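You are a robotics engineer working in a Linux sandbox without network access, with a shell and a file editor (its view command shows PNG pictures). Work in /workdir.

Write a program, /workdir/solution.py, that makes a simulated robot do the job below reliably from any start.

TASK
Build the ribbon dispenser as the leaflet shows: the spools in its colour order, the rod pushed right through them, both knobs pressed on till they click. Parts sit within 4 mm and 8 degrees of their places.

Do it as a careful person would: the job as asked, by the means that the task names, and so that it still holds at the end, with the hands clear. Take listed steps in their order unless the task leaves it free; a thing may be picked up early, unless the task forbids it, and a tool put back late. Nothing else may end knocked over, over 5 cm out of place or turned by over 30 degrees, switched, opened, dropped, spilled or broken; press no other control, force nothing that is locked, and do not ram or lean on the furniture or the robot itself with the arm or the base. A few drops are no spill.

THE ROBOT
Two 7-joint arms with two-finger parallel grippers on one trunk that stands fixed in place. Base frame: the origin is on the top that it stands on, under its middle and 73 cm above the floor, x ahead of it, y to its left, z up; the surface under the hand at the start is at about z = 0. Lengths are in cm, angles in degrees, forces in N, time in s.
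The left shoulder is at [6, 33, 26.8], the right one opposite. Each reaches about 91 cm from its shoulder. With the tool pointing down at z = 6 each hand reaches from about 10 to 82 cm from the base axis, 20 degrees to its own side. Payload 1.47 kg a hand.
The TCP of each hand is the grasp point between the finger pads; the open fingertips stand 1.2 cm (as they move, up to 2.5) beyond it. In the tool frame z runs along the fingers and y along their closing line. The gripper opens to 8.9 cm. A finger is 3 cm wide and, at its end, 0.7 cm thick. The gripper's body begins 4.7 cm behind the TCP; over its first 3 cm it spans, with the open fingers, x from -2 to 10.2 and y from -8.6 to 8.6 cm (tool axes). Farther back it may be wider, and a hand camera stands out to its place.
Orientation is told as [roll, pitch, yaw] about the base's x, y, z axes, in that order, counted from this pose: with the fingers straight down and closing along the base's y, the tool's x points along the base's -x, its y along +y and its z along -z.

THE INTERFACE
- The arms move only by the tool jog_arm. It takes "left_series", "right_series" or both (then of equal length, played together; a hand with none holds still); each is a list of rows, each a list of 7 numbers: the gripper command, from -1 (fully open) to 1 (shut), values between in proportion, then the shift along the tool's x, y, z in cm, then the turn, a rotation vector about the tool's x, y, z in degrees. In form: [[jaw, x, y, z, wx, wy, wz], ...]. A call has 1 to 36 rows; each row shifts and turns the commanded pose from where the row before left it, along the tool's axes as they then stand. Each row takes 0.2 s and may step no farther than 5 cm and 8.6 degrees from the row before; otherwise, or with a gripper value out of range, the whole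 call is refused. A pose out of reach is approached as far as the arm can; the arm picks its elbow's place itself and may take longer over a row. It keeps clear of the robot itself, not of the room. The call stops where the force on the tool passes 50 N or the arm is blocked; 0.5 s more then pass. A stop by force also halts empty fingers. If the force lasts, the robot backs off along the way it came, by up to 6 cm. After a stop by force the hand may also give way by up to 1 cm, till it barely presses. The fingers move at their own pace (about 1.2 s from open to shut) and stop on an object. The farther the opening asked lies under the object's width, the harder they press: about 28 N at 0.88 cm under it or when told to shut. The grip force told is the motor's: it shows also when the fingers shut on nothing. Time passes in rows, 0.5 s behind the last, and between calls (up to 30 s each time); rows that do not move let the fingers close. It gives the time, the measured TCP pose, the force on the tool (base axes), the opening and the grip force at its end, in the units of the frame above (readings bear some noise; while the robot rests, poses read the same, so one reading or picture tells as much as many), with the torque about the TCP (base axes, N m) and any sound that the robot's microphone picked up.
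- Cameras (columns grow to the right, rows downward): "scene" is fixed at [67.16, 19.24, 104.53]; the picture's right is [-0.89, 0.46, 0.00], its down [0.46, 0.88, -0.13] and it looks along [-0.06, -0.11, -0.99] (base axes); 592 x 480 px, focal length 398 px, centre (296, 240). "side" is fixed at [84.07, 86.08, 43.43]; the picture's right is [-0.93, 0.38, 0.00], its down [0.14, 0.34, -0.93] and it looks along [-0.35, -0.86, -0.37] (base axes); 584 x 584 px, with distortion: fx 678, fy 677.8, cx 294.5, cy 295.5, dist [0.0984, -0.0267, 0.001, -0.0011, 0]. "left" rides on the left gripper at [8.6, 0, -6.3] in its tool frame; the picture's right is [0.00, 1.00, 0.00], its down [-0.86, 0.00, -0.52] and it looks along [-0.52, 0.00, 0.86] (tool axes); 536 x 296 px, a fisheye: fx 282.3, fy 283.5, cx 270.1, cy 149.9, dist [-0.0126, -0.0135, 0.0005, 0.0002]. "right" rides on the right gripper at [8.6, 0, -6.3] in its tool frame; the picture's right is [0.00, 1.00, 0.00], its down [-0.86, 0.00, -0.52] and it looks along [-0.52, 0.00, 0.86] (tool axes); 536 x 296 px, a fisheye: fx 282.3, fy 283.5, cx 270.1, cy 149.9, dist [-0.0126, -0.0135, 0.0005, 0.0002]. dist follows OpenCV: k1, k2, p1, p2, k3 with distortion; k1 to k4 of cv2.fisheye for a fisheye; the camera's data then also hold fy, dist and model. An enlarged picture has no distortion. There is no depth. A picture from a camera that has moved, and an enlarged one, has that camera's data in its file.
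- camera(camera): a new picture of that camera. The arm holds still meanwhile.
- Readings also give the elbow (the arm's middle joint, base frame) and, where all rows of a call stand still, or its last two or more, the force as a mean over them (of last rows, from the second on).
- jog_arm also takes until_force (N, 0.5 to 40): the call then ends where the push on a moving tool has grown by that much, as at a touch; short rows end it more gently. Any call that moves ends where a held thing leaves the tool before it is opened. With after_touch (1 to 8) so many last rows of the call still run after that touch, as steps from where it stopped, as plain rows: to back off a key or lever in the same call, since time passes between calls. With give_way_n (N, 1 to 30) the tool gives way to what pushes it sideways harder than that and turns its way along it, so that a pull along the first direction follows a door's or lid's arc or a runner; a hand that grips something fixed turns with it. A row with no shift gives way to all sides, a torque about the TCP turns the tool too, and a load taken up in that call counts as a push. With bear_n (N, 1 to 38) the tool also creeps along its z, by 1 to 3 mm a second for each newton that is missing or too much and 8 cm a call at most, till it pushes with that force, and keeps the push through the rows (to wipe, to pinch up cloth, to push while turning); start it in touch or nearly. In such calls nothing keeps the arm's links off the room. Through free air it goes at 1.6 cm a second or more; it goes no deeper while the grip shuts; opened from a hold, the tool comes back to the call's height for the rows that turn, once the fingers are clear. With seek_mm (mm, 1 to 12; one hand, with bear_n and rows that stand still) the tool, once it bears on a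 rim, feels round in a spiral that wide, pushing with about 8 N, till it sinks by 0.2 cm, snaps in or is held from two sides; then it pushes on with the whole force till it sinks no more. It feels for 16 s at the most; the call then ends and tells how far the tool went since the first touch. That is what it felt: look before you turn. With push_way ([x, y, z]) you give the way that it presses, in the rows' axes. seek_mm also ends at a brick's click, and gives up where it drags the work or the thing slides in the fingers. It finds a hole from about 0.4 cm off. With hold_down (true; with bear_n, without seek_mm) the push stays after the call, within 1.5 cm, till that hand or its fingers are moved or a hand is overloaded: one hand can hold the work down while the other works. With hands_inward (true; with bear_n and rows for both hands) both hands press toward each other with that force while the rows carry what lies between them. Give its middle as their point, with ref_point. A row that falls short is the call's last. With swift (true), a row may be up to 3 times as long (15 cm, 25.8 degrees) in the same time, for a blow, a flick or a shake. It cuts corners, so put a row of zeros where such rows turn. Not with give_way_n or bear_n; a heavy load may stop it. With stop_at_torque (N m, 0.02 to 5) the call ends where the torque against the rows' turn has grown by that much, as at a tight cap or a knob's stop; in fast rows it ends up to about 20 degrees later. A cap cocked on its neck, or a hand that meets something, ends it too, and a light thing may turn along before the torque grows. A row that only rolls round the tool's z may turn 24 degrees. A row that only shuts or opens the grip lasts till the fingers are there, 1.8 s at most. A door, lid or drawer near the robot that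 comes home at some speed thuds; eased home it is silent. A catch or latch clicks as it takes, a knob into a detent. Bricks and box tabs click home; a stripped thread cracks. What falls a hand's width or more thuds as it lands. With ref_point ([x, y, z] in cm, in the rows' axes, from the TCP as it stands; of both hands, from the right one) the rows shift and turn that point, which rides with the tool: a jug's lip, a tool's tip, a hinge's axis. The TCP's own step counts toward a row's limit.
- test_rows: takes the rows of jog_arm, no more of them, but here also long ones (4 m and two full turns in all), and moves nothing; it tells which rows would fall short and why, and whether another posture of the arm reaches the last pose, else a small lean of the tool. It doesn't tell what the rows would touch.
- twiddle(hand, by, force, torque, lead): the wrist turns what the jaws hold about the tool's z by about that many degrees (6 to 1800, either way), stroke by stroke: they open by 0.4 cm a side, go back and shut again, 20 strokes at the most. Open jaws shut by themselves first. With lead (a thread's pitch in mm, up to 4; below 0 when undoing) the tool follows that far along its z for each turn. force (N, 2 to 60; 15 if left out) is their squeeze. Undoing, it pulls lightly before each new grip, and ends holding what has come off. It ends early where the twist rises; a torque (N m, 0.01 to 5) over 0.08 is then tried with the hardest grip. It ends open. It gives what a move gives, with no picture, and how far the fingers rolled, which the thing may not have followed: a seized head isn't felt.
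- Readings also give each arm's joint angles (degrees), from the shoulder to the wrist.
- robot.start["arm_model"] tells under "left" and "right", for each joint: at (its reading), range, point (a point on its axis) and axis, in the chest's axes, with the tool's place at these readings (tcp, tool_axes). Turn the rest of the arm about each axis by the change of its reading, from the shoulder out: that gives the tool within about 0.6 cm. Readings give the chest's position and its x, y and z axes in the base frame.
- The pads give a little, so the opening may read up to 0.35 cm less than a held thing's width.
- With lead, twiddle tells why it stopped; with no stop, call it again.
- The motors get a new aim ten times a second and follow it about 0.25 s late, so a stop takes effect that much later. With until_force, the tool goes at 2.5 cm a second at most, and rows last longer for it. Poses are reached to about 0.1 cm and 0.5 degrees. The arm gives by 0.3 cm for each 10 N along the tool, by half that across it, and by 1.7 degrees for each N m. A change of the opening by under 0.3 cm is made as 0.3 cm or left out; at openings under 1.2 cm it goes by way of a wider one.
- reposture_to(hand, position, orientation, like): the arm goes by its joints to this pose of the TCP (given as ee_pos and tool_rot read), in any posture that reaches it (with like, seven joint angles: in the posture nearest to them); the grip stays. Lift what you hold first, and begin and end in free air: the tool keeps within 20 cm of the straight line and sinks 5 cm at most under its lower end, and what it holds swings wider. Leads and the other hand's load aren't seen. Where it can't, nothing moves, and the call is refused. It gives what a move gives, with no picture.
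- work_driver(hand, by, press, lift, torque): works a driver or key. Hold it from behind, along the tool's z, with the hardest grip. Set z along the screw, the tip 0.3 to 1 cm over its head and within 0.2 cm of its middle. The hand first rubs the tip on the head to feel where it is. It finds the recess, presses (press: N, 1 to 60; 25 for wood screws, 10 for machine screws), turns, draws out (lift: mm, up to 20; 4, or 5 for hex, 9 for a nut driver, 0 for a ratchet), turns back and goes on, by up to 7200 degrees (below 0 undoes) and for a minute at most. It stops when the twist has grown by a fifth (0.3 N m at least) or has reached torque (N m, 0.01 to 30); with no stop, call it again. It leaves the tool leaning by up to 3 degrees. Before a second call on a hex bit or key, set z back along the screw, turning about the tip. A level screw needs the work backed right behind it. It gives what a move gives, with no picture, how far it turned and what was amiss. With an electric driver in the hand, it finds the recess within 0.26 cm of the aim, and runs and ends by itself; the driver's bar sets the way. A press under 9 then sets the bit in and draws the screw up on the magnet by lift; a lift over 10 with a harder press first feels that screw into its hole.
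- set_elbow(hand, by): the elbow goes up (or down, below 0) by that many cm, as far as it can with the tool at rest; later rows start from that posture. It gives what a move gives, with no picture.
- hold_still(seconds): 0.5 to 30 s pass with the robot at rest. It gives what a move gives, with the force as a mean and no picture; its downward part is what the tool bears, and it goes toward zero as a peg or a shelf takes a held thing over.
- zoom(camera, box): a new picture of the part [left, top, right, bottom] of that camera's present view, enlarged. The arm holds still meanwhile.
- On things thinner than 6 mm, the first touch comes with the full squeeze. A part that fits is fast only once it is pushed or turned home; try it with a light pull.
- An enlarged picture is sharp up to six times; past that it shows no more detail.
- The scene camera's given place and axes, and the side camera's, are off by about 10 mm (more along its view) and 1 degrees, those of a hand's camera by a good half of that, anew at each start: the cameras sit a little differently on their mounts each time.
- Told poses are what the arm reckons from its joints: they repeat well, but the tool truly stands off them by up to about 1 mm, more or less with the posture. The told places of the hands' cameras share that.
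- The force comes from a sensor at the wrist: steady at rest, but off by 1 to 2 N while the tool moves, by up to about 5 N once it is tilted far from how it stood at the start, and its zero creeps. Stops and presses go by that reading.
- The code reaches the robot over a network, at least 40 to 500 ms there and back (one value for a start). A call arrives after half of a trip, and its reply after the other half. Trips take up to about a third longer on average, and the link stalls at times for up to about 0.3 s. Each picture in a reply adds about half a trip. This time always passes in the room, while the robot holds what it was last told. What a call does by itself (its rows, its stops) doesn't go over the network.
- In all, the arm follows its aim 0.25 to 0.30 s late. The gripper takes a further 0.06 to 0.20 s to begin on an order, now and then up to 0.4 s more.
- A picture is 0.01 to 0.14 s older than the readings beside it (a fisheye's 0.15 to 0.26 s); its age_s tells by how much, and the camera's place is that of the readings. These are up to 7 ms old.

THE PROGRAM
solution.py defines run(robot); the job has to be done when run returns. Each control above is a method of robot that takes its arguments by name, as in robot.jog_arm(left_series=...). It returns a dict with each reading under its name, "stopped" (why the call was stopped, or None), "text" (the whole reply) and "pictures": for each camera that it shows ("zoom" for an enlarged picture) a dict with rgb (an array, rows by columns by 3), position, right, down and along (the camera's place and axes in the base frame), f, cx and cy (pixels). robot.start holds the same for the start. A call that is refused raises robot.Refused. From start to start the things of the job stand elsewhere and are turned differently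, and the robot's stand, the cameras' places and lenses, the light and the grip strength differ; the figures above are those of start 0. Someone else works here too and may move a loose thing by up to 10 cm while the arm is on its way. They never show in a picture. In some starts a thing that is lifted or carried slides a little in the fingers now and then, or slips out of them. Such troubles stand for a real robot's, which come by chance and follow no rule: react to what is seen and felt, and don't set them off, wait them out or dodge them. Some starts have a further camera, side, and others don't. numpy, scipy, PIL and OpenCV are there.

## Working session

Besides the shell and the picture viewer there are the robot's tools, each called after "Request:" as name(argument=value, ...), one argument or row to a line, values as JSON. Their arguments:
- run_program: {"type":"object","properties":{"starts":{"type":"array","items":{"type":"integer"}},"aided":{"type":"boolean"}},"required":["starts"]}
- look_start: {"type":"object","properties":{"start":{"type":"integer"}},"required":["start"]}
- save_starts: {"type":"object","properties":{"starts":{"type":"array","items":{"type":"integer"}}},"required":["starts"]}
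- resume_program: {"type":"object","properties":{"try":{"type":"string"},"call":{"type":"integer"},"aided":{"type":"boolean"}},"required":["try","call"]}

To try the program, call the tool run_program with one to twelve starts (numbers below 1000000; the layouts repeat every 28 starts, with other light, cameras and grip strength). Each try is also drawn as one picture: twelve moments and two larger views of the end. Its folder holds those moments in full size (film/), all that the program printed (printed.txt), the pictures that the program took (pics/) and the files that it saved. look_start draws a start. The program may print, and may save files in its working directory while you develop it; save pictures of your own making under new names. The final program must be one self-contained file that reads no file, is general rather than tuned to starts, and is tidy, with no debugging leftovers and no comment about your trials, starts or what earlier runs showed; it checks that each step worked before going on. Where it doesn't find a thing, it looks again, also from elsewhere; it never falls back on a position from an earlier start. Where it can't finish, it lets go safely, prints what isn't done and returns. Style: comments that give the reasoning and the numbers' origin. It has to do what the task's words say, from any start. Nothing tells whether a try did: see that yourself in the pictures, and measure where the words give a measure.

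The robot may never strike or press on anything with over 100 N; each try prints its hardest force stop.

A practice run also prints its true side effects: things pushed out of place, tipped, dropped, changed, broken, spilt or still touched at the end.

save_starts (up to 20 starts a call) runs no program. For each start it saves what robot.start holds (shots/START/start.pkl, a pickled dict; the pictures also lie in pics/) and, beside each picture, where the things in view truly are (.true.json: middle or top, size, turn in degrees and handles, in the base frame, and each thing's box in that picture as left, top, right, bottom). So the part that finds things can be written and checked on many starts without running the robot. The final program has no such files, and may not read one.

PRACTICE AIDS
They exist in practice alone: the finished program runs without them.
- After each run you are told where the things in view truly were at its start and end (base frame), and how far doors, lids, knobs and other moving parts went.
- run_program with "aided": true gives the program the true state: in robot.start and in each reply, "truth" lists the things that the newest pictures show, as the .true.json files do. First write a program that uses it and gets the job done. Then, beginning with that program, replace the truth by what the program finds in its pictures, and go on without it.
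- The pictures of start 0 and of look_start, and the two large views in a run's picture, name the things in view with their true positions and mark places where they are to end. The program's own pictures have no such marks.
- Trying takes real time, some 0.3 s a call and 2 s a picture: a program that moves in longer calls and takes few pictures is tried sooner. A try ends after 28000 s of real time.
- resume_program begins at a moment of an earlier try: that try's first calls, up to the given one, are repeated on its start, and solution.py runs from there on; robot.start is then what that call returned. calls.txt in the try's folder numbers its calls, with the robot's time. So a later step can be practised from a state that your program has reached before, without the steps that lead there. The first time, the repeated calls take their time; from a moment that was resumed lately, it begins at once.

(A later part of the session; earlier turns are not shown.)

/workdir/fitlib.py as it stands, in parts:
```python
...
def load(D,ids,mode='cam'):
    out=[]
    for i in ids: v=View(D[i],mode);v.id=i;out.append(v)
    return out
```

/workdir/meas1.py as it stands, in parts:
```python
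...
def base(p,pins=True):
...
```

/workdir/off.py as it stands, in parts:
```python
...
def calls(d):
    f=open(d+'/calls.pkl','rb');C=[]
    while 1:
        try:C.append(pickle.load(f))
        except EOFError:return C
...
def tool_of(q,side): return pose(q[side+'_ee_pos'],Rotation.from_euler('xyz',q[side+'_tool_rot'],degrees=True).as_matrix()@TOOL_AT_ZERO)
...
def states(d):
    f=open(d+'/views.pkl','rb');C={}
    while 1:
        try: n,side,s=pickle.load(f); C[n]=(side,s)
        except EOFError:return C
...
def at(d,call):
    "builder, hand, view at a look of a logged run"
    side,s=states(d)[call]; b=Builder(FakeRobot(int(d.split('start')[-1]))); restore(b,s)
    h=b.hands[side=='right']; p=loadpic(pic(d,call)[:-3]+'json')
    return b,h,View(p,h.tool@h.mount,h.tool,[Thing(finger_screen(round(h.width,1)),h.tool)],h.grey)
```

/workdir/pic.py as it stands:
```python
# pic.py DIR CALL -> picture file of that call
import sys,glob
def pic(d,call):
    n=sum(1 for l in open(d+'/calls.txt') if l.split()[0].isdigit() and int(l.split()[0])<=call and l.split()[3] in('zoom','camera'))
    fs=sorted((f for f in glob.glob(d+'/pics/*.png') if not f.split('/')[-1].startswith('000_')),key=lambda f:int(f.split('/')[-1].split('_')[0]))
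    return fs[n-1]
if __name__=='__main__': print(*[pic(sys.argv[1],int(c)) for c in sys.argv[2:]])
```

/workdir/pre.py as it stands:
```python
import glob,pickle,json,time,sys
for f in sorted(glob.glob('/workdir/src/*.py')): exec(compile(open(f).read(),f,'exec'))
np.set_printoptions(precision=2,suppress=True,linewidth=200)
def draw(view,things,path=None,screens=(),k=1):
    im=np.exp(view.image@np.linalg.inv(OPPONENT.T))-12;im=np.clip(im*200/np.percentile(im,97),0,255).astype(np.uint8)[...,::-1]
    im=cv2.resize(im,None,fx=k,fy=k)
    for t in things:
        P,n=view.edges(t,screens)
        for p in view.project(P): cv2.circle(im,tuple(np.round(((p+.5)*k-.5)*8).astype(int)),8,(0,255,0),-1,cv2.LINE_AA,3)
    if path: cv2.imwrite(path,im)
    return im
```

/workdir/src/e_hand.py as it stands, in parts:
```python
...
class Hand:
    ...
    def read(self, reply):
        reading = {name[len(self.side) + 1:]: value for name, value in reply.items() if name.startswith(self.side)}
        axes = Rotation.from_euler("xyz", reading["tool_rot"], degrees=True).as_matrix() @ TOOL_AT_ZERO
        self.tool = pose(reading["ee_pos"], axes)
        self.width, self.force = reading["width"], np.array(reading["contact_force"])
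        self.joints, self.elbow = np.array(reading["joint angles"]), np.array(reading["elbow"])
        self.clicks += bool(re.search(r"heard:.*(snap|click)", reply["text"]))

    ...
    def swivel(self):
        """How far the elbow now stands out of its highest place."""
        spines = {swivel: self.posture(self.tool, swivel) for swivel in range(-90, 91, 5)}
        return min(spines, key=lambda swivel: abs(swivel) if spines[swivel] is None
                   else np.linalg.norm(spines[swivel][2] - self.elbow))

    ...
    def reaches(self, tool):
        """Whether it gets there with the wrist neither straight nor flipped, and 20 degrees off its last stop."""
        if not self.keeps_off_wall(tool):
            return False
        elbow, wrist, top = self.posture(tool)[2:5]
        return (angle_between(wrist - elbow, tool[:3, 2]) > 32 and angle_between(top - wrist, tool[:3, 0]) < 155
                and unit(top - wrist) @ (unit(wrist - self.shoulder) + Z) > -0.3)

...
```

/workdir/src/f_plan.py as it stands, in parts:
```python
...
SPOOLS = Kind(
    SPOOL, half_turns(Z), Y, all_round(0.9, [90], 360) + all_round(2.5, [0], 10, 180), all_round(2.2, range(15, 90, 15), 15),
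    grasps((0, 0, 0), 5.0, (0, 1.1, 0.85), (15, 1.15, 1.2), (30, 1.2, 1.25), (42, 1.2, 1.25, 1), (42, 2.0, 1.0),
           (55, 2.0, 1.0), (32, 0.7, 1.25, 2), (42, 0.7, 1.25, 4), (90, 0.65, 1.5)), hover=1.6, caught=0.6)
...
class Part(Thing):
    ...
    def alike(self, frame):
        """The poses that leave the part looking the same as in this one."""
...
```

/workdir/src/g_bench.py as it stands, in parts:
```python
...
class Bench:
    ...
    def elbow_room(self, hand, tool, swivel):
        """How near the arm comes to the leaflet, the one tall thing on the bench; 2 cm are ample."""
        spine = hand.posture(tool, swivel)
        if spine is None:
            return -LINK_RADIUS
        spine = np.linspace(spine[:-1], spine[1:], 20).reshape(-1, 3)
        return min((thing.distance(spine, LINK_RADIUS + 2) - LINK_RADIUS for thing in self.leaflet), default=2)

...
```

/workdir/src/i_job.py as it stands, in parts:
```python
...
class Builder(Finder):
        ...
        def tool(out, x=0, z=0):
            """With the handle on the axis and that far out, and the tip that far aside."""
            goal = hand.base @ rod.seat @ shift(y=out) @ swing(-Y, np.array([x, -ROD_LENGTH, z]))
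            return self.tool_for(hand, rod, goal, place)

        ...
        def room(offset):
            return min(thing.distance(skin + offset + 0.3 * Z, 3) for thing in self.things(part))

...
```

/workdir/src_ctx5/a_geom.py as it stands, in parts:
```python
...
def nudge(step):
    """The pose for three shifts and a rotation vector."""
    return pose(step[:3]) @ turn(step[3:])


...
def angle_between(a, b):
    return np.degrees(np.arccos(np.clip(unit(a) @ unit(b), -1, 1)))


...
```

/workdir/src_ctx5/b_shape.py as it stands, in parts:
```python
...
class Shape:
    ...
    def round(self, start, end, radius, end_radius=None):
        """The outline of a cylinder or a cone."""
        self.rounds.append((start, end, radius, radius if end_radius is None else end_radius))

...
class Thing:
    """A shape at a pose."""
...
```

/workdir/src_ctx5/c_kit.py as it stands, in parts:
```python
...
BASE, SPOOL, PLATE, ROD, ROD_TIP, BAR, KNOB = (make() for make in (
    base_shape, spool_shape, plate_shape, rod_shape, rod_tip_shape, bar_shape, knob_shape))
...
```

View /workdir/v/a.jpg

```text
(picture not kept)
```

```bash
cd /workdir
cat > t19.py <<'P'
exec(open('off.py').read())
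d='runs/023_start1095';S=states(d);ns=[n for n in S if 524<n<536]
b,h,v=at(d,ns[1]); p=b.parts[6]; p.frame=b.base.frame@nudge(np.array([16.39,-23.94,.52,59.41,-23.29,-17.61]))
ims=[cv2.resize(draw(v,[p]),(450,450))]
for g in SPOOLS.grasps:
    T=[f@g.tool for f in p.alike(p.frame)]; T=[t for t in T if t[2,2]<-.5]; R=[t for t in T if h.reaches(t)]
    print(round(angle_between(g.tool[:3,2],-Z)),len(T),len(R),round(max([b.room(t,5,p) for t in R],default=-9),2),round(max([b.room(t,5,p) for t in T],default=-9),2),end=' | ')
for n in [n for n in S if 490<n<520][:2]:
    b2,h2,v=at(d,n); ims.append(cv2.resize(draw(v,[Thing(SPOOL,h2.tool@h2.load.frame)] if h2.load else []),(450,450)))
cv2.imwrite('v/a.jpg',np.hstack(ims)); print()
for n,name,k,r in calls(d):
    if 477<n<483 or 494<n<506:
        t=tool_of(r,'right'); h.tool=t; h.elbow=np.array(r['right_elbow']); sw=h.swivel()
        print(n,name[:4],r['right_ee_pos'],np.round(r['right_joint angles']),r['right_elbow'],r['right_width'],'sw',sw,'room %.1f'%b.elbow_room(h,t,sw),'LEAN' if 'leant' in r['text'] else '')
print(b.leaflet[0].frame)
P
python3 t19.py; grep leaflet runs/023_start1095/log.txt runs/021_start1067/log.txt | head -5; grep -c leant runs/02[13]*/log.txt | grep -v ":0"
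```

```text
0 0 0 -9 -9 | 0 0 0 -9 -9 | 15 21 2 -0.77 -0.56 | 15 21 2 -0.77 -0.01 | 30 33 8 -0.76 0.19 | 30 33 8 -0.76 0.19 | 42 41 7 -0.63 0.25 | 42 41 7 -0.63 0.25 | 42 41 7 -0.78 -0.02 | 42 41 7 -0.78 -0.02 | 55 57 7 -0.67 -0.01 | 55 57 7 -0.67 -0.01 | 32 35 7 -0.49 0.47 | 32 35 7 -0.49 0.47 | 42 41 7 -0.39 0.55 | 42 41 7 -0.39 0.55 | 90 72 62 0.03 0.03 | 90 72 62 0.03 0.03 | 
479 jog_ [83.43, -35.19, 16.52] [ -8.  46.   9.  73. -14.  31.  11.] [30.5, -35.5, 43.49] 8.84 sw -5 room 2.0 
480 jog_ [83.79, -39.32, 16.79] [-34.  58.  42.  64.  -4.  40. -53.] [30.31, -45.3, 38.79] 8.84 sw -35 room 2.0 LEAN
481 repo [83.8, -39.23, 16.79] [-23.  53.  21.  64.  21.  41. -66.] [31.01, -41.49, 40.59] 8.84 sw -15 room 2.0 LEAN
482 repo [83.82, -39.2, 16.8] [-12.  52.   1.  62.  41.  46. -74.] [31.69, -38.21, 40.9] 8.84 sw 0 room 2.0 
495 jog_ [84.71, -32.64, 9.73] [   8.   59.   -7.   58.  -23.   40. -113.] [33.59, -29.61, 37.31] 6.24 sw 5 room 2.0 
496 jog_ [84.69, -32.6, 9.88] [   8.   59.   -7.   58.  -23.   41. -113.] [33.59, -29.61, 37.31] 6.24 sw 5 room 2.0 
497 hold [84.68, -32.62, 9.84] [   8.   59.   -7.   58.  -23.   41. -113.] [33.59, -29.61, 37.31] 6.24 sw 5 room 2.0 
499 jog_ [86.41, -34.02, 6.04] [   6.   69.   -7.   47.  -22.   42. -114.] [35.09, -30.39, 32.49] 6.24 sw 5 room 1.0 
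500 jog_ [86.76, -34.13, 5.59] [   6.   71.   -7.   44.  -22.   42. -115.] [35.31, -30.5, 31.6] 6.24 sw 5 room 0.7 LEAN
501 jog_ [86.73, -34.18, 5.59] [   6.   70.   -7.   45.  -22.   42. -115.] [35.32, -30.5, 31.69] 5.0 sw 5 room 0.7 LEAN
502 jog_ [86.72, -34.19, 7.97] [   6.   68.   -6.   45.  -22.   44. -116.] [35.0, -30.5, 32.89] 5.0 sw 5 room 1.0 LEAN
503 repo [86.76, -34.2, 8.0] [   9.   69.  -13.   45.  -14.   43. -119.] [35.0, -29.68, 32.68] 5.0 sw 10 room 1.2 
504 jog_ [86.61, -34.14, 10.52] [   9.   66.  -13.   46.  -14.   45. -120.] [34.6, -29.61, 34.1] 5.0 sw 10 room 1.6 
505 jog_ [86.69, -34.27, 12.91] [   9.   64.  -12.   45.  -14.   48. -121.] [34.52, -29.79, 34.79] 5.0 sw 10 room 1.7 
[[  0.59  -0.73  -0.34  37.9 ]
 [  0.64   0.68  -0.36 -44.76]
 [  0.5   -0.     0.87  13.29]
 [  0.     0.     0.     1.  ]]
runs/023_start1095/log.txt:leaflet 0.79 [ 37.9  -44.76  13.29]
runs/023_start1095/log.txt:leaflet 0.79 [ 37.9  -44.76  13.29]
runs/023_start1095/log.txt:leaflet 0.79 [ 37.9  -44.76  13.29]
runs/021_start1067/log.txt:leaflet 0.9 [ 37.87 -44.69  13.18]
runs/021_start1035/log.txt:13
runs/021_start1067/log.txt:3
runs/023_start1024/log.txt:1
runs/023_start1095/log.txt:5
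```

View /workdir/v/a.jpg

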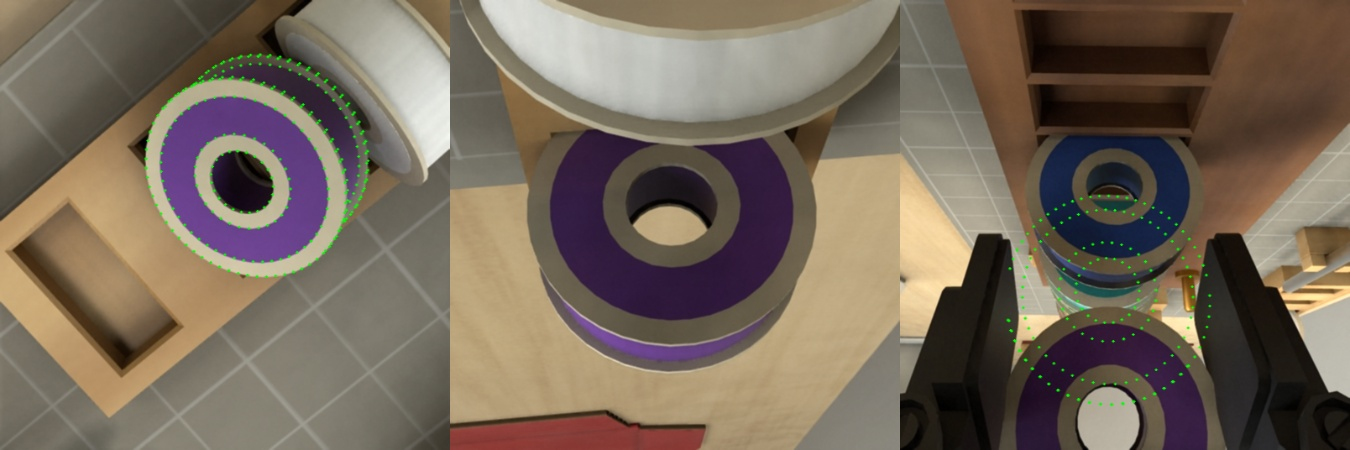

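```bash
cd /workdir && ls && wc -l src/*.py
```

```text
a.py
an1.py
an2.py
an3.py
build.sh
dev_aided.py
dev_drop.py
dev_model.py
dev_probe.py
dev_res.py
dev_sc.py
dev_x.py
devlog.py
e1.py
e2.py
e3.py
e4.py
e5.py
e6.py
e7.py
ed.py
fitlib.py
flt.sh
lib.py
m.py
meas1.py
meas2.py
meas3.py
mkres.py
mont.py
off.py
p_base.pkl
pic.py
pics
pre.py
probe.py
runs
shots
solution.py
src
src_ctx4
src_ctx5
src_old
st1.py
start0
t1.py
t10.py
t11.py
t12.py
t13.py
t14.py
t15.py
t16.py
t17.py
t18.py
t19.py
t2.py
t3.py
t4.py
t5.py
t6.py
t7.py
t8.py
t9.py
v
    86 src/a_geom.py
   140 src/b_shape.py
   166 src/c_kit.py
   291 src/d_vision.py
   298 src/e_hand.py
   121 src/f_plan.py
   179 src/g_bench.py
   254 src/h_find.py
   443 src/i_job.py
  1978 total
```

```bash
cd /workdir && cat src/a_geom.py src/b_shape.py src/c_kit.py
```

```text
import contextlib
import dataclasses
import functools
import itertools
import re

import cv2
import numpy as np
from numpy.linalg import inv as inverse
from scipy.optimize import least_squares, linear_sum_assignment
from scipy.spatial.transform import Rotation

X, Y, Z = np.eye(3)


# --------------------------------------------------------------------------------------------------
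# Poses: 4 x 4 matrices, lengths in cm, angles in degrees
# --------------------------------------------------------------------------------------------------

def pose(point=(0, 0, 0), axes=np.eye(3)):
    frame = np.eye(4)
    frame[:3, :3], frame[:3, 3] = axes, point
    return frame


def shift(x=0.0, y=0.0, z=0.0):
    return pose((x, y, z))


def turn(axis, degrees=1.0):
    return pose(axes=Rotation.from_rotvec(np.multiply(axis, degrees), degrees=True).as_matrix())


def apply(frame, points):
    return np.asarray(points, float) @ frame[:3, :3].T + frame[:3, 3]


def nudge(step):
    """The pose for three shifts and a rotation vector."""
    return pose(step[:3]) @ turn(step[3:])


def difference(a, b):
    """The six numbers that nudge a into b, in a's axes."""
    step = inverse(a) @ b
    return np.r_[step[:3, 3], Rotation.from_matrix(step[:3, :3]).as_rotvec(degrees=True)]


def apart(a, b):
    """Distance and angle between two poses."""
    step = difference(a, b)
    return np.linalg.norm(step[:3]), np.linalg.norm(step[3:])


def unit(vectors):
    return vectors / (np.linalg.norm(vectors, axis=-1, keepdims=True) + 1e-12)


def angle_between(a, b):
    return np.degrees(np.arccos(np.clip(unit(a) @ unit(b), -1, 1)))


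def swing(a, b):
    """The shortest turn from the direction a to b."""
    return turn(unit(np.cross(a, b) + 1e-9), angle_between(a, b))


def heading(vector):
    return np.degrees(np.arctan2(vector[1], vector[0]))


def grid(xs, ys, zs):
    return np.stack(np.meshgrid(xs, ys, zs, indexing="ij"), axis=-1).reshape(-1, 3).astype(float)


def spread(reach, step):
    """Steps from -reach to reach, with 0 among them."""
    return np.arange(-int(reach / step + 1e-6), int(reach / step + 1e-6) + 1) * step


def surroundings(points, margin):
    return (points + grid(*[(-margin, margin)] * 3)[:, None]).reshape(-1, 3)


def some_of(values, count):
    return values[np.linspace(0, len(values) - 1, min(len(values), count)).astype(int)]
# --------------------------------------------------------------------------------------------------
# Shapes: the edges that a camera can see of a thing, and the solids that hide edges or stand in the way
# --------------------------------------------------------------------------------------------------

class Solid:
    """A box along its thing's axes or, with an axis (0, 1, 2), the cylinder that fills that box."""

    def __init__(self, low, high, axis=None):
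        self.centre, self.half = np.add(low, high) / 2, np.abs(np.subtract(high, low)) / 2
        self.axis, self.across = axis, [i for i in range(3) if i != axis]

    def distance(self, points):
        offset = points - self.centre
        excess = np.abs(offset) - self.half
        if self.axis is not None:
            radial = np.linalg.norm(offset[:, self.across], axis=1) - self.half[self.across[0]]
            excess = np.c_[excess[:, self.axis], radial]
        return np.linalg.norm(np.maximum(excess, 0), axis=1) + np.minimum(excess.max(1), 0)

    def hides(self, points, eye):
        """Which rays from the points to the eye cross the solid, shrunk so that its own edges stay in sight."""
        start, ray, half = points - self.centre, eye - points + 1e-9, self.half - 0.02
        planes = np.stack([(-half - start) / ray, (half - start) / ray])
        enter, leave = np.maximum(planes.min(0).max(1), 0), np.minimum(planes.max(0).min(1), 1)
        if self.axis is not None:
            start, ray = start[:, self.across], ray[:, self.across]
            a, b, c = (ray ** 2).sum(1), (start * ray).sum(1), (start ** 2).sum(1) - half[self.across[0]] ** 2
            root = np.sqrt(np.maximum(b * b - a * c, 0))
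            enter, leave = np.maximum(enter, (-b - root) / a), np.minimum(leave, (-b + root) / a)
        return leave > enter

    def skin(self, spacing):
        """Points on the surface."""
        steps = [np.linspace(-1, 1, int(np.ceil(2 * half / spacing)) + 1) for half in self.half]
        points = grid(*steps)
        points = points[np.abs(points).max(1) > 0.999]
        if self.axis is not None:
            square = points[:, self.across]
            points[:, self.across] = unit(square) * np.abs(square).max(1, keepdims=True)
        return self.centre + points * self.half


class Shape:
    """Edges as points with tangents, round bodies whose outline depends on the eye, solids and colours."""

    def __init__(self, spacing=0.4, most=100):
        self.spacing, self.most = spacing, most  # of the points on an edge
        self.sharp, self.rounds, self.solids = [], [], []
        self.paint, self.painted = None, np.zeros((0, 3))

    def _stations(self, length):
        count = np.clip(round(length / self.spacing), 2, self.most)
        return (np.arange(count)[:, None] + 0.5) / count

    def _line(self, start, end):
        span = np.subtract(end, start)
        points = start + self._stations(np.linalg.norm(span)) * span
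        return points, np.tile(unit(span), (len(points), 1))

    def lines(self, *corners):
        self.sharp += [self._line(start, end) for start, end in zip(corners, corners[1:])]

    def rectangle(self, x0, x1, y0, y1, z):
        self.lines((x0, y0, z), (x1, y0, z), (x1, y1, z), (x0, y1, z), (x0, y0, z))

    def circle(self, centre, axis, radius, sweep=360):
        """A circle about Y or Z, or its part from +X on (about Y: over the top). Small ones are sampled densely."""
        other = np.abs(np.cross(axis, X))
        angle = self._stations(np.radians(sweep) * max(radius, 0.9)) * np.radians(sweep)
        self.sharp.append((centre + radius * (np.cos(angle) * X + np.sin(angle) * other),
                           np.cos(angle) * other - np.sin(angle) * X))

    def round(self, start, end, radius, end_radius=None):
        """The outline of a cylinder or a cone."""
        self.rounds.append((start, end, radius, radius if end_radius is None else end_radius))

    def solid(self, low, high, axis=None):
        self.solids.append(Solid(low, high, axis))
        return self

    def block(self, low, high):
        """A solid with the outline of its top."""
        self.rectangle(low[0], high[0], low[1], high[1], high[2])
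        return self.solid(low, high)

    def include(self, other, offset):
        self.sharp += [(points + offset, tangents) for points, tangents in other.sharp]
        self.rounds += [(start + offset, end + offset, *radii) for start, end, *radii in other.rounds]
        for solid in other.solids:
            self.solid(solid.centre - solid.half + offset, solid.centre + solid.half + offset, solid.axis)

    def edges(self, eye):
        found = list(self.sharp)
        for start, end, radius, end_radius in self.rounds:
            axis, length = unit(end - start), np.linalg.norm(end - start)
            along = (eye - start) @ axis
            out = eye - start - along * axis
            ratio = (radius + (end_radius - radius) * along / length) / np.linalg.norm(out)
            for side in (-1, 1) if abs(ratio) < 1 else ():
                normal = ratio * unit(out) + side * np.sqrt(1 - ratio ** 2) * np.cross(axis, unit(out))
                found.append(self._line(start + radius * normal, end + end_radius * normal))
        return [np.vstack(column) for column in zip(*found)]

    def skin(self):
        return np.vstack([solid.skin(np.clip(np.median(solid.half) / 3.5, 0.4, 1.2)) for solid in self.solids])

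    def bounds(self):
        return Solid(np.min([solid.centre - solid.half for solid in self.solids], axis=0),
                     np.max([solid.centre + solid.half for solid in self.solids], axis=0))


class Thing:
    """A shape at a pose."""

    def __init__(self, shape, frame):
        self.shape, self.frame = shape, frame

    @property
    def point(self):
        return self.frame[:3, 3]

    def distances(self, points):
        local = apply(inverse(self.frame), points)
        return np.min([solid.distance(local) for solid in self.shape.solids], axis=0)

    def distance(self, points, upto=2.0):
        """How near the nearest of the points comes, if nearer than upto."""
        bounds = self.shape.bounds
        near = points[(np.abs(apply(inverse(self.frame), points) - bounds.centre) < bounds.half + upto).all(1)]
        return min(upto, self.distances(near).min()) if len(near) else upto

    def hides(self, points, eye):
        back = inverse(self.frame)
        local, eye = apply(back, points), apply(back, eye)
        hidden = self.shape.bounds.hides(local, eye)
        if hidden.any():
            hidden[hidden] = np.any([solid.hides(local[hidden], eye) for solid in self.shape.solids], axis=0)
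        return hidden
# --------------------------------------------------------------------------------------------------
# The kit. Its sizes are measured on the parts; where anything stands is always found in pictures.
# --------------------------------------------------------------------------------------------------

BASE_HEIGHT = 2.2     # the base's top over the mat
MAT_HEIGHT = 1.1      # the mat's top over the table
POCKET_PITCH = 2.36
SLOT_Y = 12.8         # the end plates' slots, from the middle of the row
AXLE_Z = 1.5          # the spools' bores and the plates' holes over the top of the base, or of a rack
PIN_X, PIN_Y, PIN_TOP = 5.2, 10.5, 2.2
COLLAR = 0.3          # the bar rests on a collar round each pin
ROD_LENGTH = 27.9     # from the handle to the tip


def base_shape():
    """Origin on top, in the middle of the pockets; x towards the pins, y from red to black."""
    shape = Shape(0.4)
    shape.rectangle(-3.6, 6.4, -14.5, 14.5, 0)
    pockets = [((i - 4.5) * POCKET_PITCH, 0.975) for i in range(10)] + [(-SLOT_Y, 0.315), (SLOT_Y, 0.315)]
    for (y, half), (chamfer, z) in itertools.product(pockets, ((0, -0.125), (0.122, 0))):
        shape.rectangle(-2.14 - chamfer, 2.14 + chamfer, y - half - chamfer, y + half + chamfer, z)
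    shape.solid((-3.6, -14.5, -BASE_HEIGHT), (6.4, 14.5, -0.11))
    for side in (-1, 1):
        foot = np.array([PIN_X, side * PIN_Y, 0])
        shape.circle(foot + COLLAR * Z, Z, 0.7)
        shape.circle(foot + PIN_TOP * Z, Z, 0.25)
        shape.round(foot + COLLAR * Z, foot + (PIN_TOP - 0.35) * Z, 0.345)
        shape.solid(foot - (0.7, 0.7, 0), foot + (0.7, 0.7, COLLAR), 2)
        shape.solid(foot - (0.3, 0.3, 0), foot + (0.3, 0.3, PIN_TOP), 2)
        for x in (-4.5, 4.0):  # the cleats that hold the base's corners
            shape.solid((x, side * 12.3, -BASE_HEIGHT), (x + 3.4, side * 15.5, -1.2))
    shape.paint, shape.painted = "walnut", grid((-2.9, 3.3, 5.5), (-13.5, -7, 0, 7, 13.5), (0,))
    return shape


def spool_shape():
    """Origin in the middle, y along the bore."""
    shape = Shape(0.25)
    for side in (-1, 1):
        for y, radius in ((0.9, 2.495), (0.9, 2.09), (0.9, 1.195), (0.9, 0.78), (0.765, 2.495), (0.765, 2.31)):
            shape.circle(side * y * Y, Y, radius)
        shape.solid((-2.5, side * 0.765, -2.5), (2.5, side * 0.9, 2.5), 1)
    shape.round(-0.765 * Y, 0.765 * Y, 2.31)
    shape.solid((-2.31, -0.8, -2.31), (2.31, 0.8, 2.31), 1)
    shape.painted = np.vstack([apply(turn(Y, spin), [(2.31, -0.35, 0), (2.31, 0, 0), (2.31, 0.35, 0),
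                                                     (1.65, -0.9, 0), (1.65, 0.9, 0)]) for spin in range(0, 360, 15)])
    return shape


def plate_shape():
    """Origin in the hole, y through it, z from the tenon to the round top."""
    shape = Shape(0.2)
    for y in (-0.3, 0.3):
        shape.circle(y * Y, Y, 0.55)
        shape.circle(y * Y + 0.5 * Z, Y, 2.8, 180)
        shape.lines(*[(x, y, z) for x, z in ((2.8, 0.5), (2.8, -1.5), (2.0, -1.5), (2.0, -3.0),
                                             (-2.0, -3.0), (-2.0, -1.5), (-2.8, -1.5), (-2.8, 0.5))])
    shape.solid((-2.8, -0.3, -2.3), (2.8, 0.3, 3.3), 1)
    shape.solid((-2.8, -0.3, -1.5), (2.8, 0.3, 0.5))
    shape.solid((-2.0, -0.3, -3.0), (2.0, 0.3, 0))
    shape.paint, shape.painted = "beech", grid((-1.4, 1.4), (-0.3, 0.3), (-0.7, 0.8, 2.2))
    return shape


def rod_shape():
    """Origin where the shaft leaves the handle, y from the tip to the handle."""
    shape = Shape(0.15, most=40)
    shape.circle(0.1 * Y, Y, 0.86)
    shape.circle(2.45 * Y, Y, 0.74)
    shape.round(0 * Y, 2.2 * Y, 0.89)
    shape.round(0 * Y, (0.6 - ROD_LENGTH) * Y, 0.37)
    shape.round((0.6 - ROD_LENGTH) * Y, -ROD_LENGTH * Y, 0.37, 0.13)
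    shape.solid((-0.87, 0.03, -0.87), (0.87, 2.3, 0.87), 1)
    shape.solid((-0.36, 0.6 - ROD_LENGTH, -0.36), (0.36, 0, 0.36), 1)
    shape.paint, shape.painted = "red", np.vstack([apply(turn(Y, spin), grid((0.89,), (0.6, 1.2, 1.8), (0,)))
                                                   for spin in range(0, 360, 30)])
    return shape


def rod_tip_shape():
    """The rod's last 3 cm, origin at the tip. The shaft mirrors the room in stripes, so the cone counts more."""
    shape = Shape(0.03, most=20)
    shape.circle(0 * Y, Y, 0.13)
    shape.round(0 * Y, 0.6 * Y, 0.13, 0.37)
    shape.round(0.6 * Y, 3 * Y, 0.37)
    return shape.solid((-0.14, 0.03, -0.14), (0.14, 3, 0.14), 1)


def bar_shape():
    """Origin in the middle, y along the bar, z along its holes."""
    shape = Shape(0.15, most=30)
    for z in (-0.5, 0.5):
        shape.rectangle(-0.795, 0.795, -11.98, 11.98, z)
        for side in (-1, 1):
            shape.circle(side * PIN_Y * Y + z * Z, Z, 0.4)
    shape.solid((-0.8, -11.98, -0.5), (0.8, 11.98, 0.5))
    shape.paint, shape.painted = "beech", np.vstack([grid((0,), range(-9, 10, 3), (-0.5, 0.5)),
                                                     grid((-0.8, 0.8), range(-9, 10, 6), (0,))])
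    return shape


def knob_shape():
    """Origin in the mouth of its bore, z towards its dome."""
    shape = Shape(0.1)
    for z, radius in ((0, 0.38), (0, 0.9), (1.4, 0.9)):
        shape.circle(z * Z, Z, radius)
    shape.round(0 * Z, 1.4 * Z, 0.9)
    shape.round(1.4 * Z, 1.66 * Z, 0.9, 0.35)
    shape.solid((-0.9, -0.9, 0), (0.9, 0.9, 1.4), 2)
    shape.solid((-0.45, -0.45, 1.3), (0.45, 0.45, 1.65), 2)
    shape.paint, shape.painted = "red", np.vstack([apply(turn(Z, spin), [(0.9, 0, 0.7), (0.4, 0, 1.65)])
                                                   for spin in range(0, 360, 45)])
    return shape


BASE, SPOOL, PLATE, ROD, ROD_TIP, BAR, KNOB = (make() for make in (
    base_shape, spool_shape, plate_shape, rod_shape, rod_tip_shape, bar_shape, knob_shape))

# In the base's axes, as its cleats are fixed to the mat.
MAT = Shape().block((-8.0, -38.7, -BASE_HEIGHT - MAT_HEIGHT), (22.5, 38.7, -BASE_HEIGHT))
TABLE = Shape().block((-200, -200, -20), (200, 200, -BASE_HEIGHT - MAT_HEIGHT))


class Holder:
    """Blocks of beech on the mat that hold parts ready in their slots. It is looked for as a whole, with the parts."""

    def __init__(self, blocks, part, slots, bare, sweep=180):
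        self.shape, self.filled, self.part, self.slots = Shape(0.15), Shape(), part, slots
        self.sweep = sweep  # the turn after which it looks the same again
        for low, high in blocks:
            self.shape.block(low, high)
        for shape, offset in [(self.shape, 0 * Z), *[(part, slot) for slot in slots]]:
            self.filled.include(shape, offset)
        self.filled.paint, self.filled.painted = "beech", bare


RACK = Holder([((-2.9, -10.5, 0), (2.9, 10.5, 1.4))], SPOOL, grid([0], spread(8.4, 4.2), [1.4 + AXLE_Z]),
              grid((-2.4, 2.4), (-10.1, -6.3, -2.1, 2.1, 6.3, 10.1), [1.4]))
PLATE_STAND = Holder([((-2.95, -6, 0), (2.95, 6, 2))], PLATE, grid([0], (-3, 3), [2 + AXLE_Z]),
                     grid((-2.2, 2.2), (-5.3, -1.5, 1.5, 5.3), [2]))
ROD_RESTS = Holder([((x, y - 0.6, 0), (x + 0.85, y + 0.6, 2.3)) for x in (-1.3, 0.45) for y in (-7.85, 7.85)], ROD,
                   grid([0], [13.9], [2]), grid((-0.9, 0.9), (-7.85, 7.85), [2.3]), sweep=360)


def leaflet_shape():
    """An A3 board, origin in its middle, x out of its face, z to its title: its outline and its three dark drawings."""
    shape = Shape(0.5)
    for outline in (((-21, -14.85), (21, -14.85), (21, 14.85), (-21, 14.85), (-21, -14.85)),
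                    ((1.0, -7.3), (18.7, -7.3), (18.7, -13.4), (1.0, -13.4), (1.0, -7.3)),
                    ((-20.2, 6.7), (-11.7, 4.9), (-10.7, 7.1), (-19.2, 8.75), (-20.2, 6.7)),
                    ((-16.7, -7.9), (-18.2, -10.9), (-4.1, -13.9), (-2.9, -11.3))):
        shape.lines(*[(0, y, z) for y, z in outline])
    return shape.solid((-0.5, -21, -14.85), (0, 21, 14.85))


LEAFLET = leaflet_shape()
LEAFLET_INK = np.array([(0, y, z) for y, z in (
    (2.5, -9), (6, -12), (10, -9), (14, -12), (17.5, -9), (-16, -9.5), (-12, -10.5), (-8, -11), (-5, -12),
    (-18, 7.3), (-13, 6.3), (5, 7.5), (15.5, 7.5), (-5, 7.5))])
LEAFLET_PAPER = np.array([(0, y, z) for y, z in (
    (-19, -13.3), (-14.5, -13.6), (-0.8, -12.5), (-0.8, -8.5), (-6, -6.8), (-19.5, -6.5), (12, -5), (18, -5.5),
    (-15, 10.5), (-18, 4.2), (-8.7, 8.5), (1, 9.3), (12, 9.3), (-14, 2), (-5, 2), (4, 2), (14, 2), (20, -13.5))])
LEAFLET_SPOOLS = [(0, 3.4 + 1.44 * place, -9.55) for place in range(10)]  # in its drawing from above
# The board leans back by 30 degrees on a flat foot, with a rib between the two.
LEAFLET_FOOT = Shape().block((-20, -21, -0.3), (0, 21, 0.2)).solid((-18, -0.5, 0), (-7, 0.5, 12))
LEAFLET_TO_FOOT = shift(z=-14.85) @ turn(Y, 30)
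```

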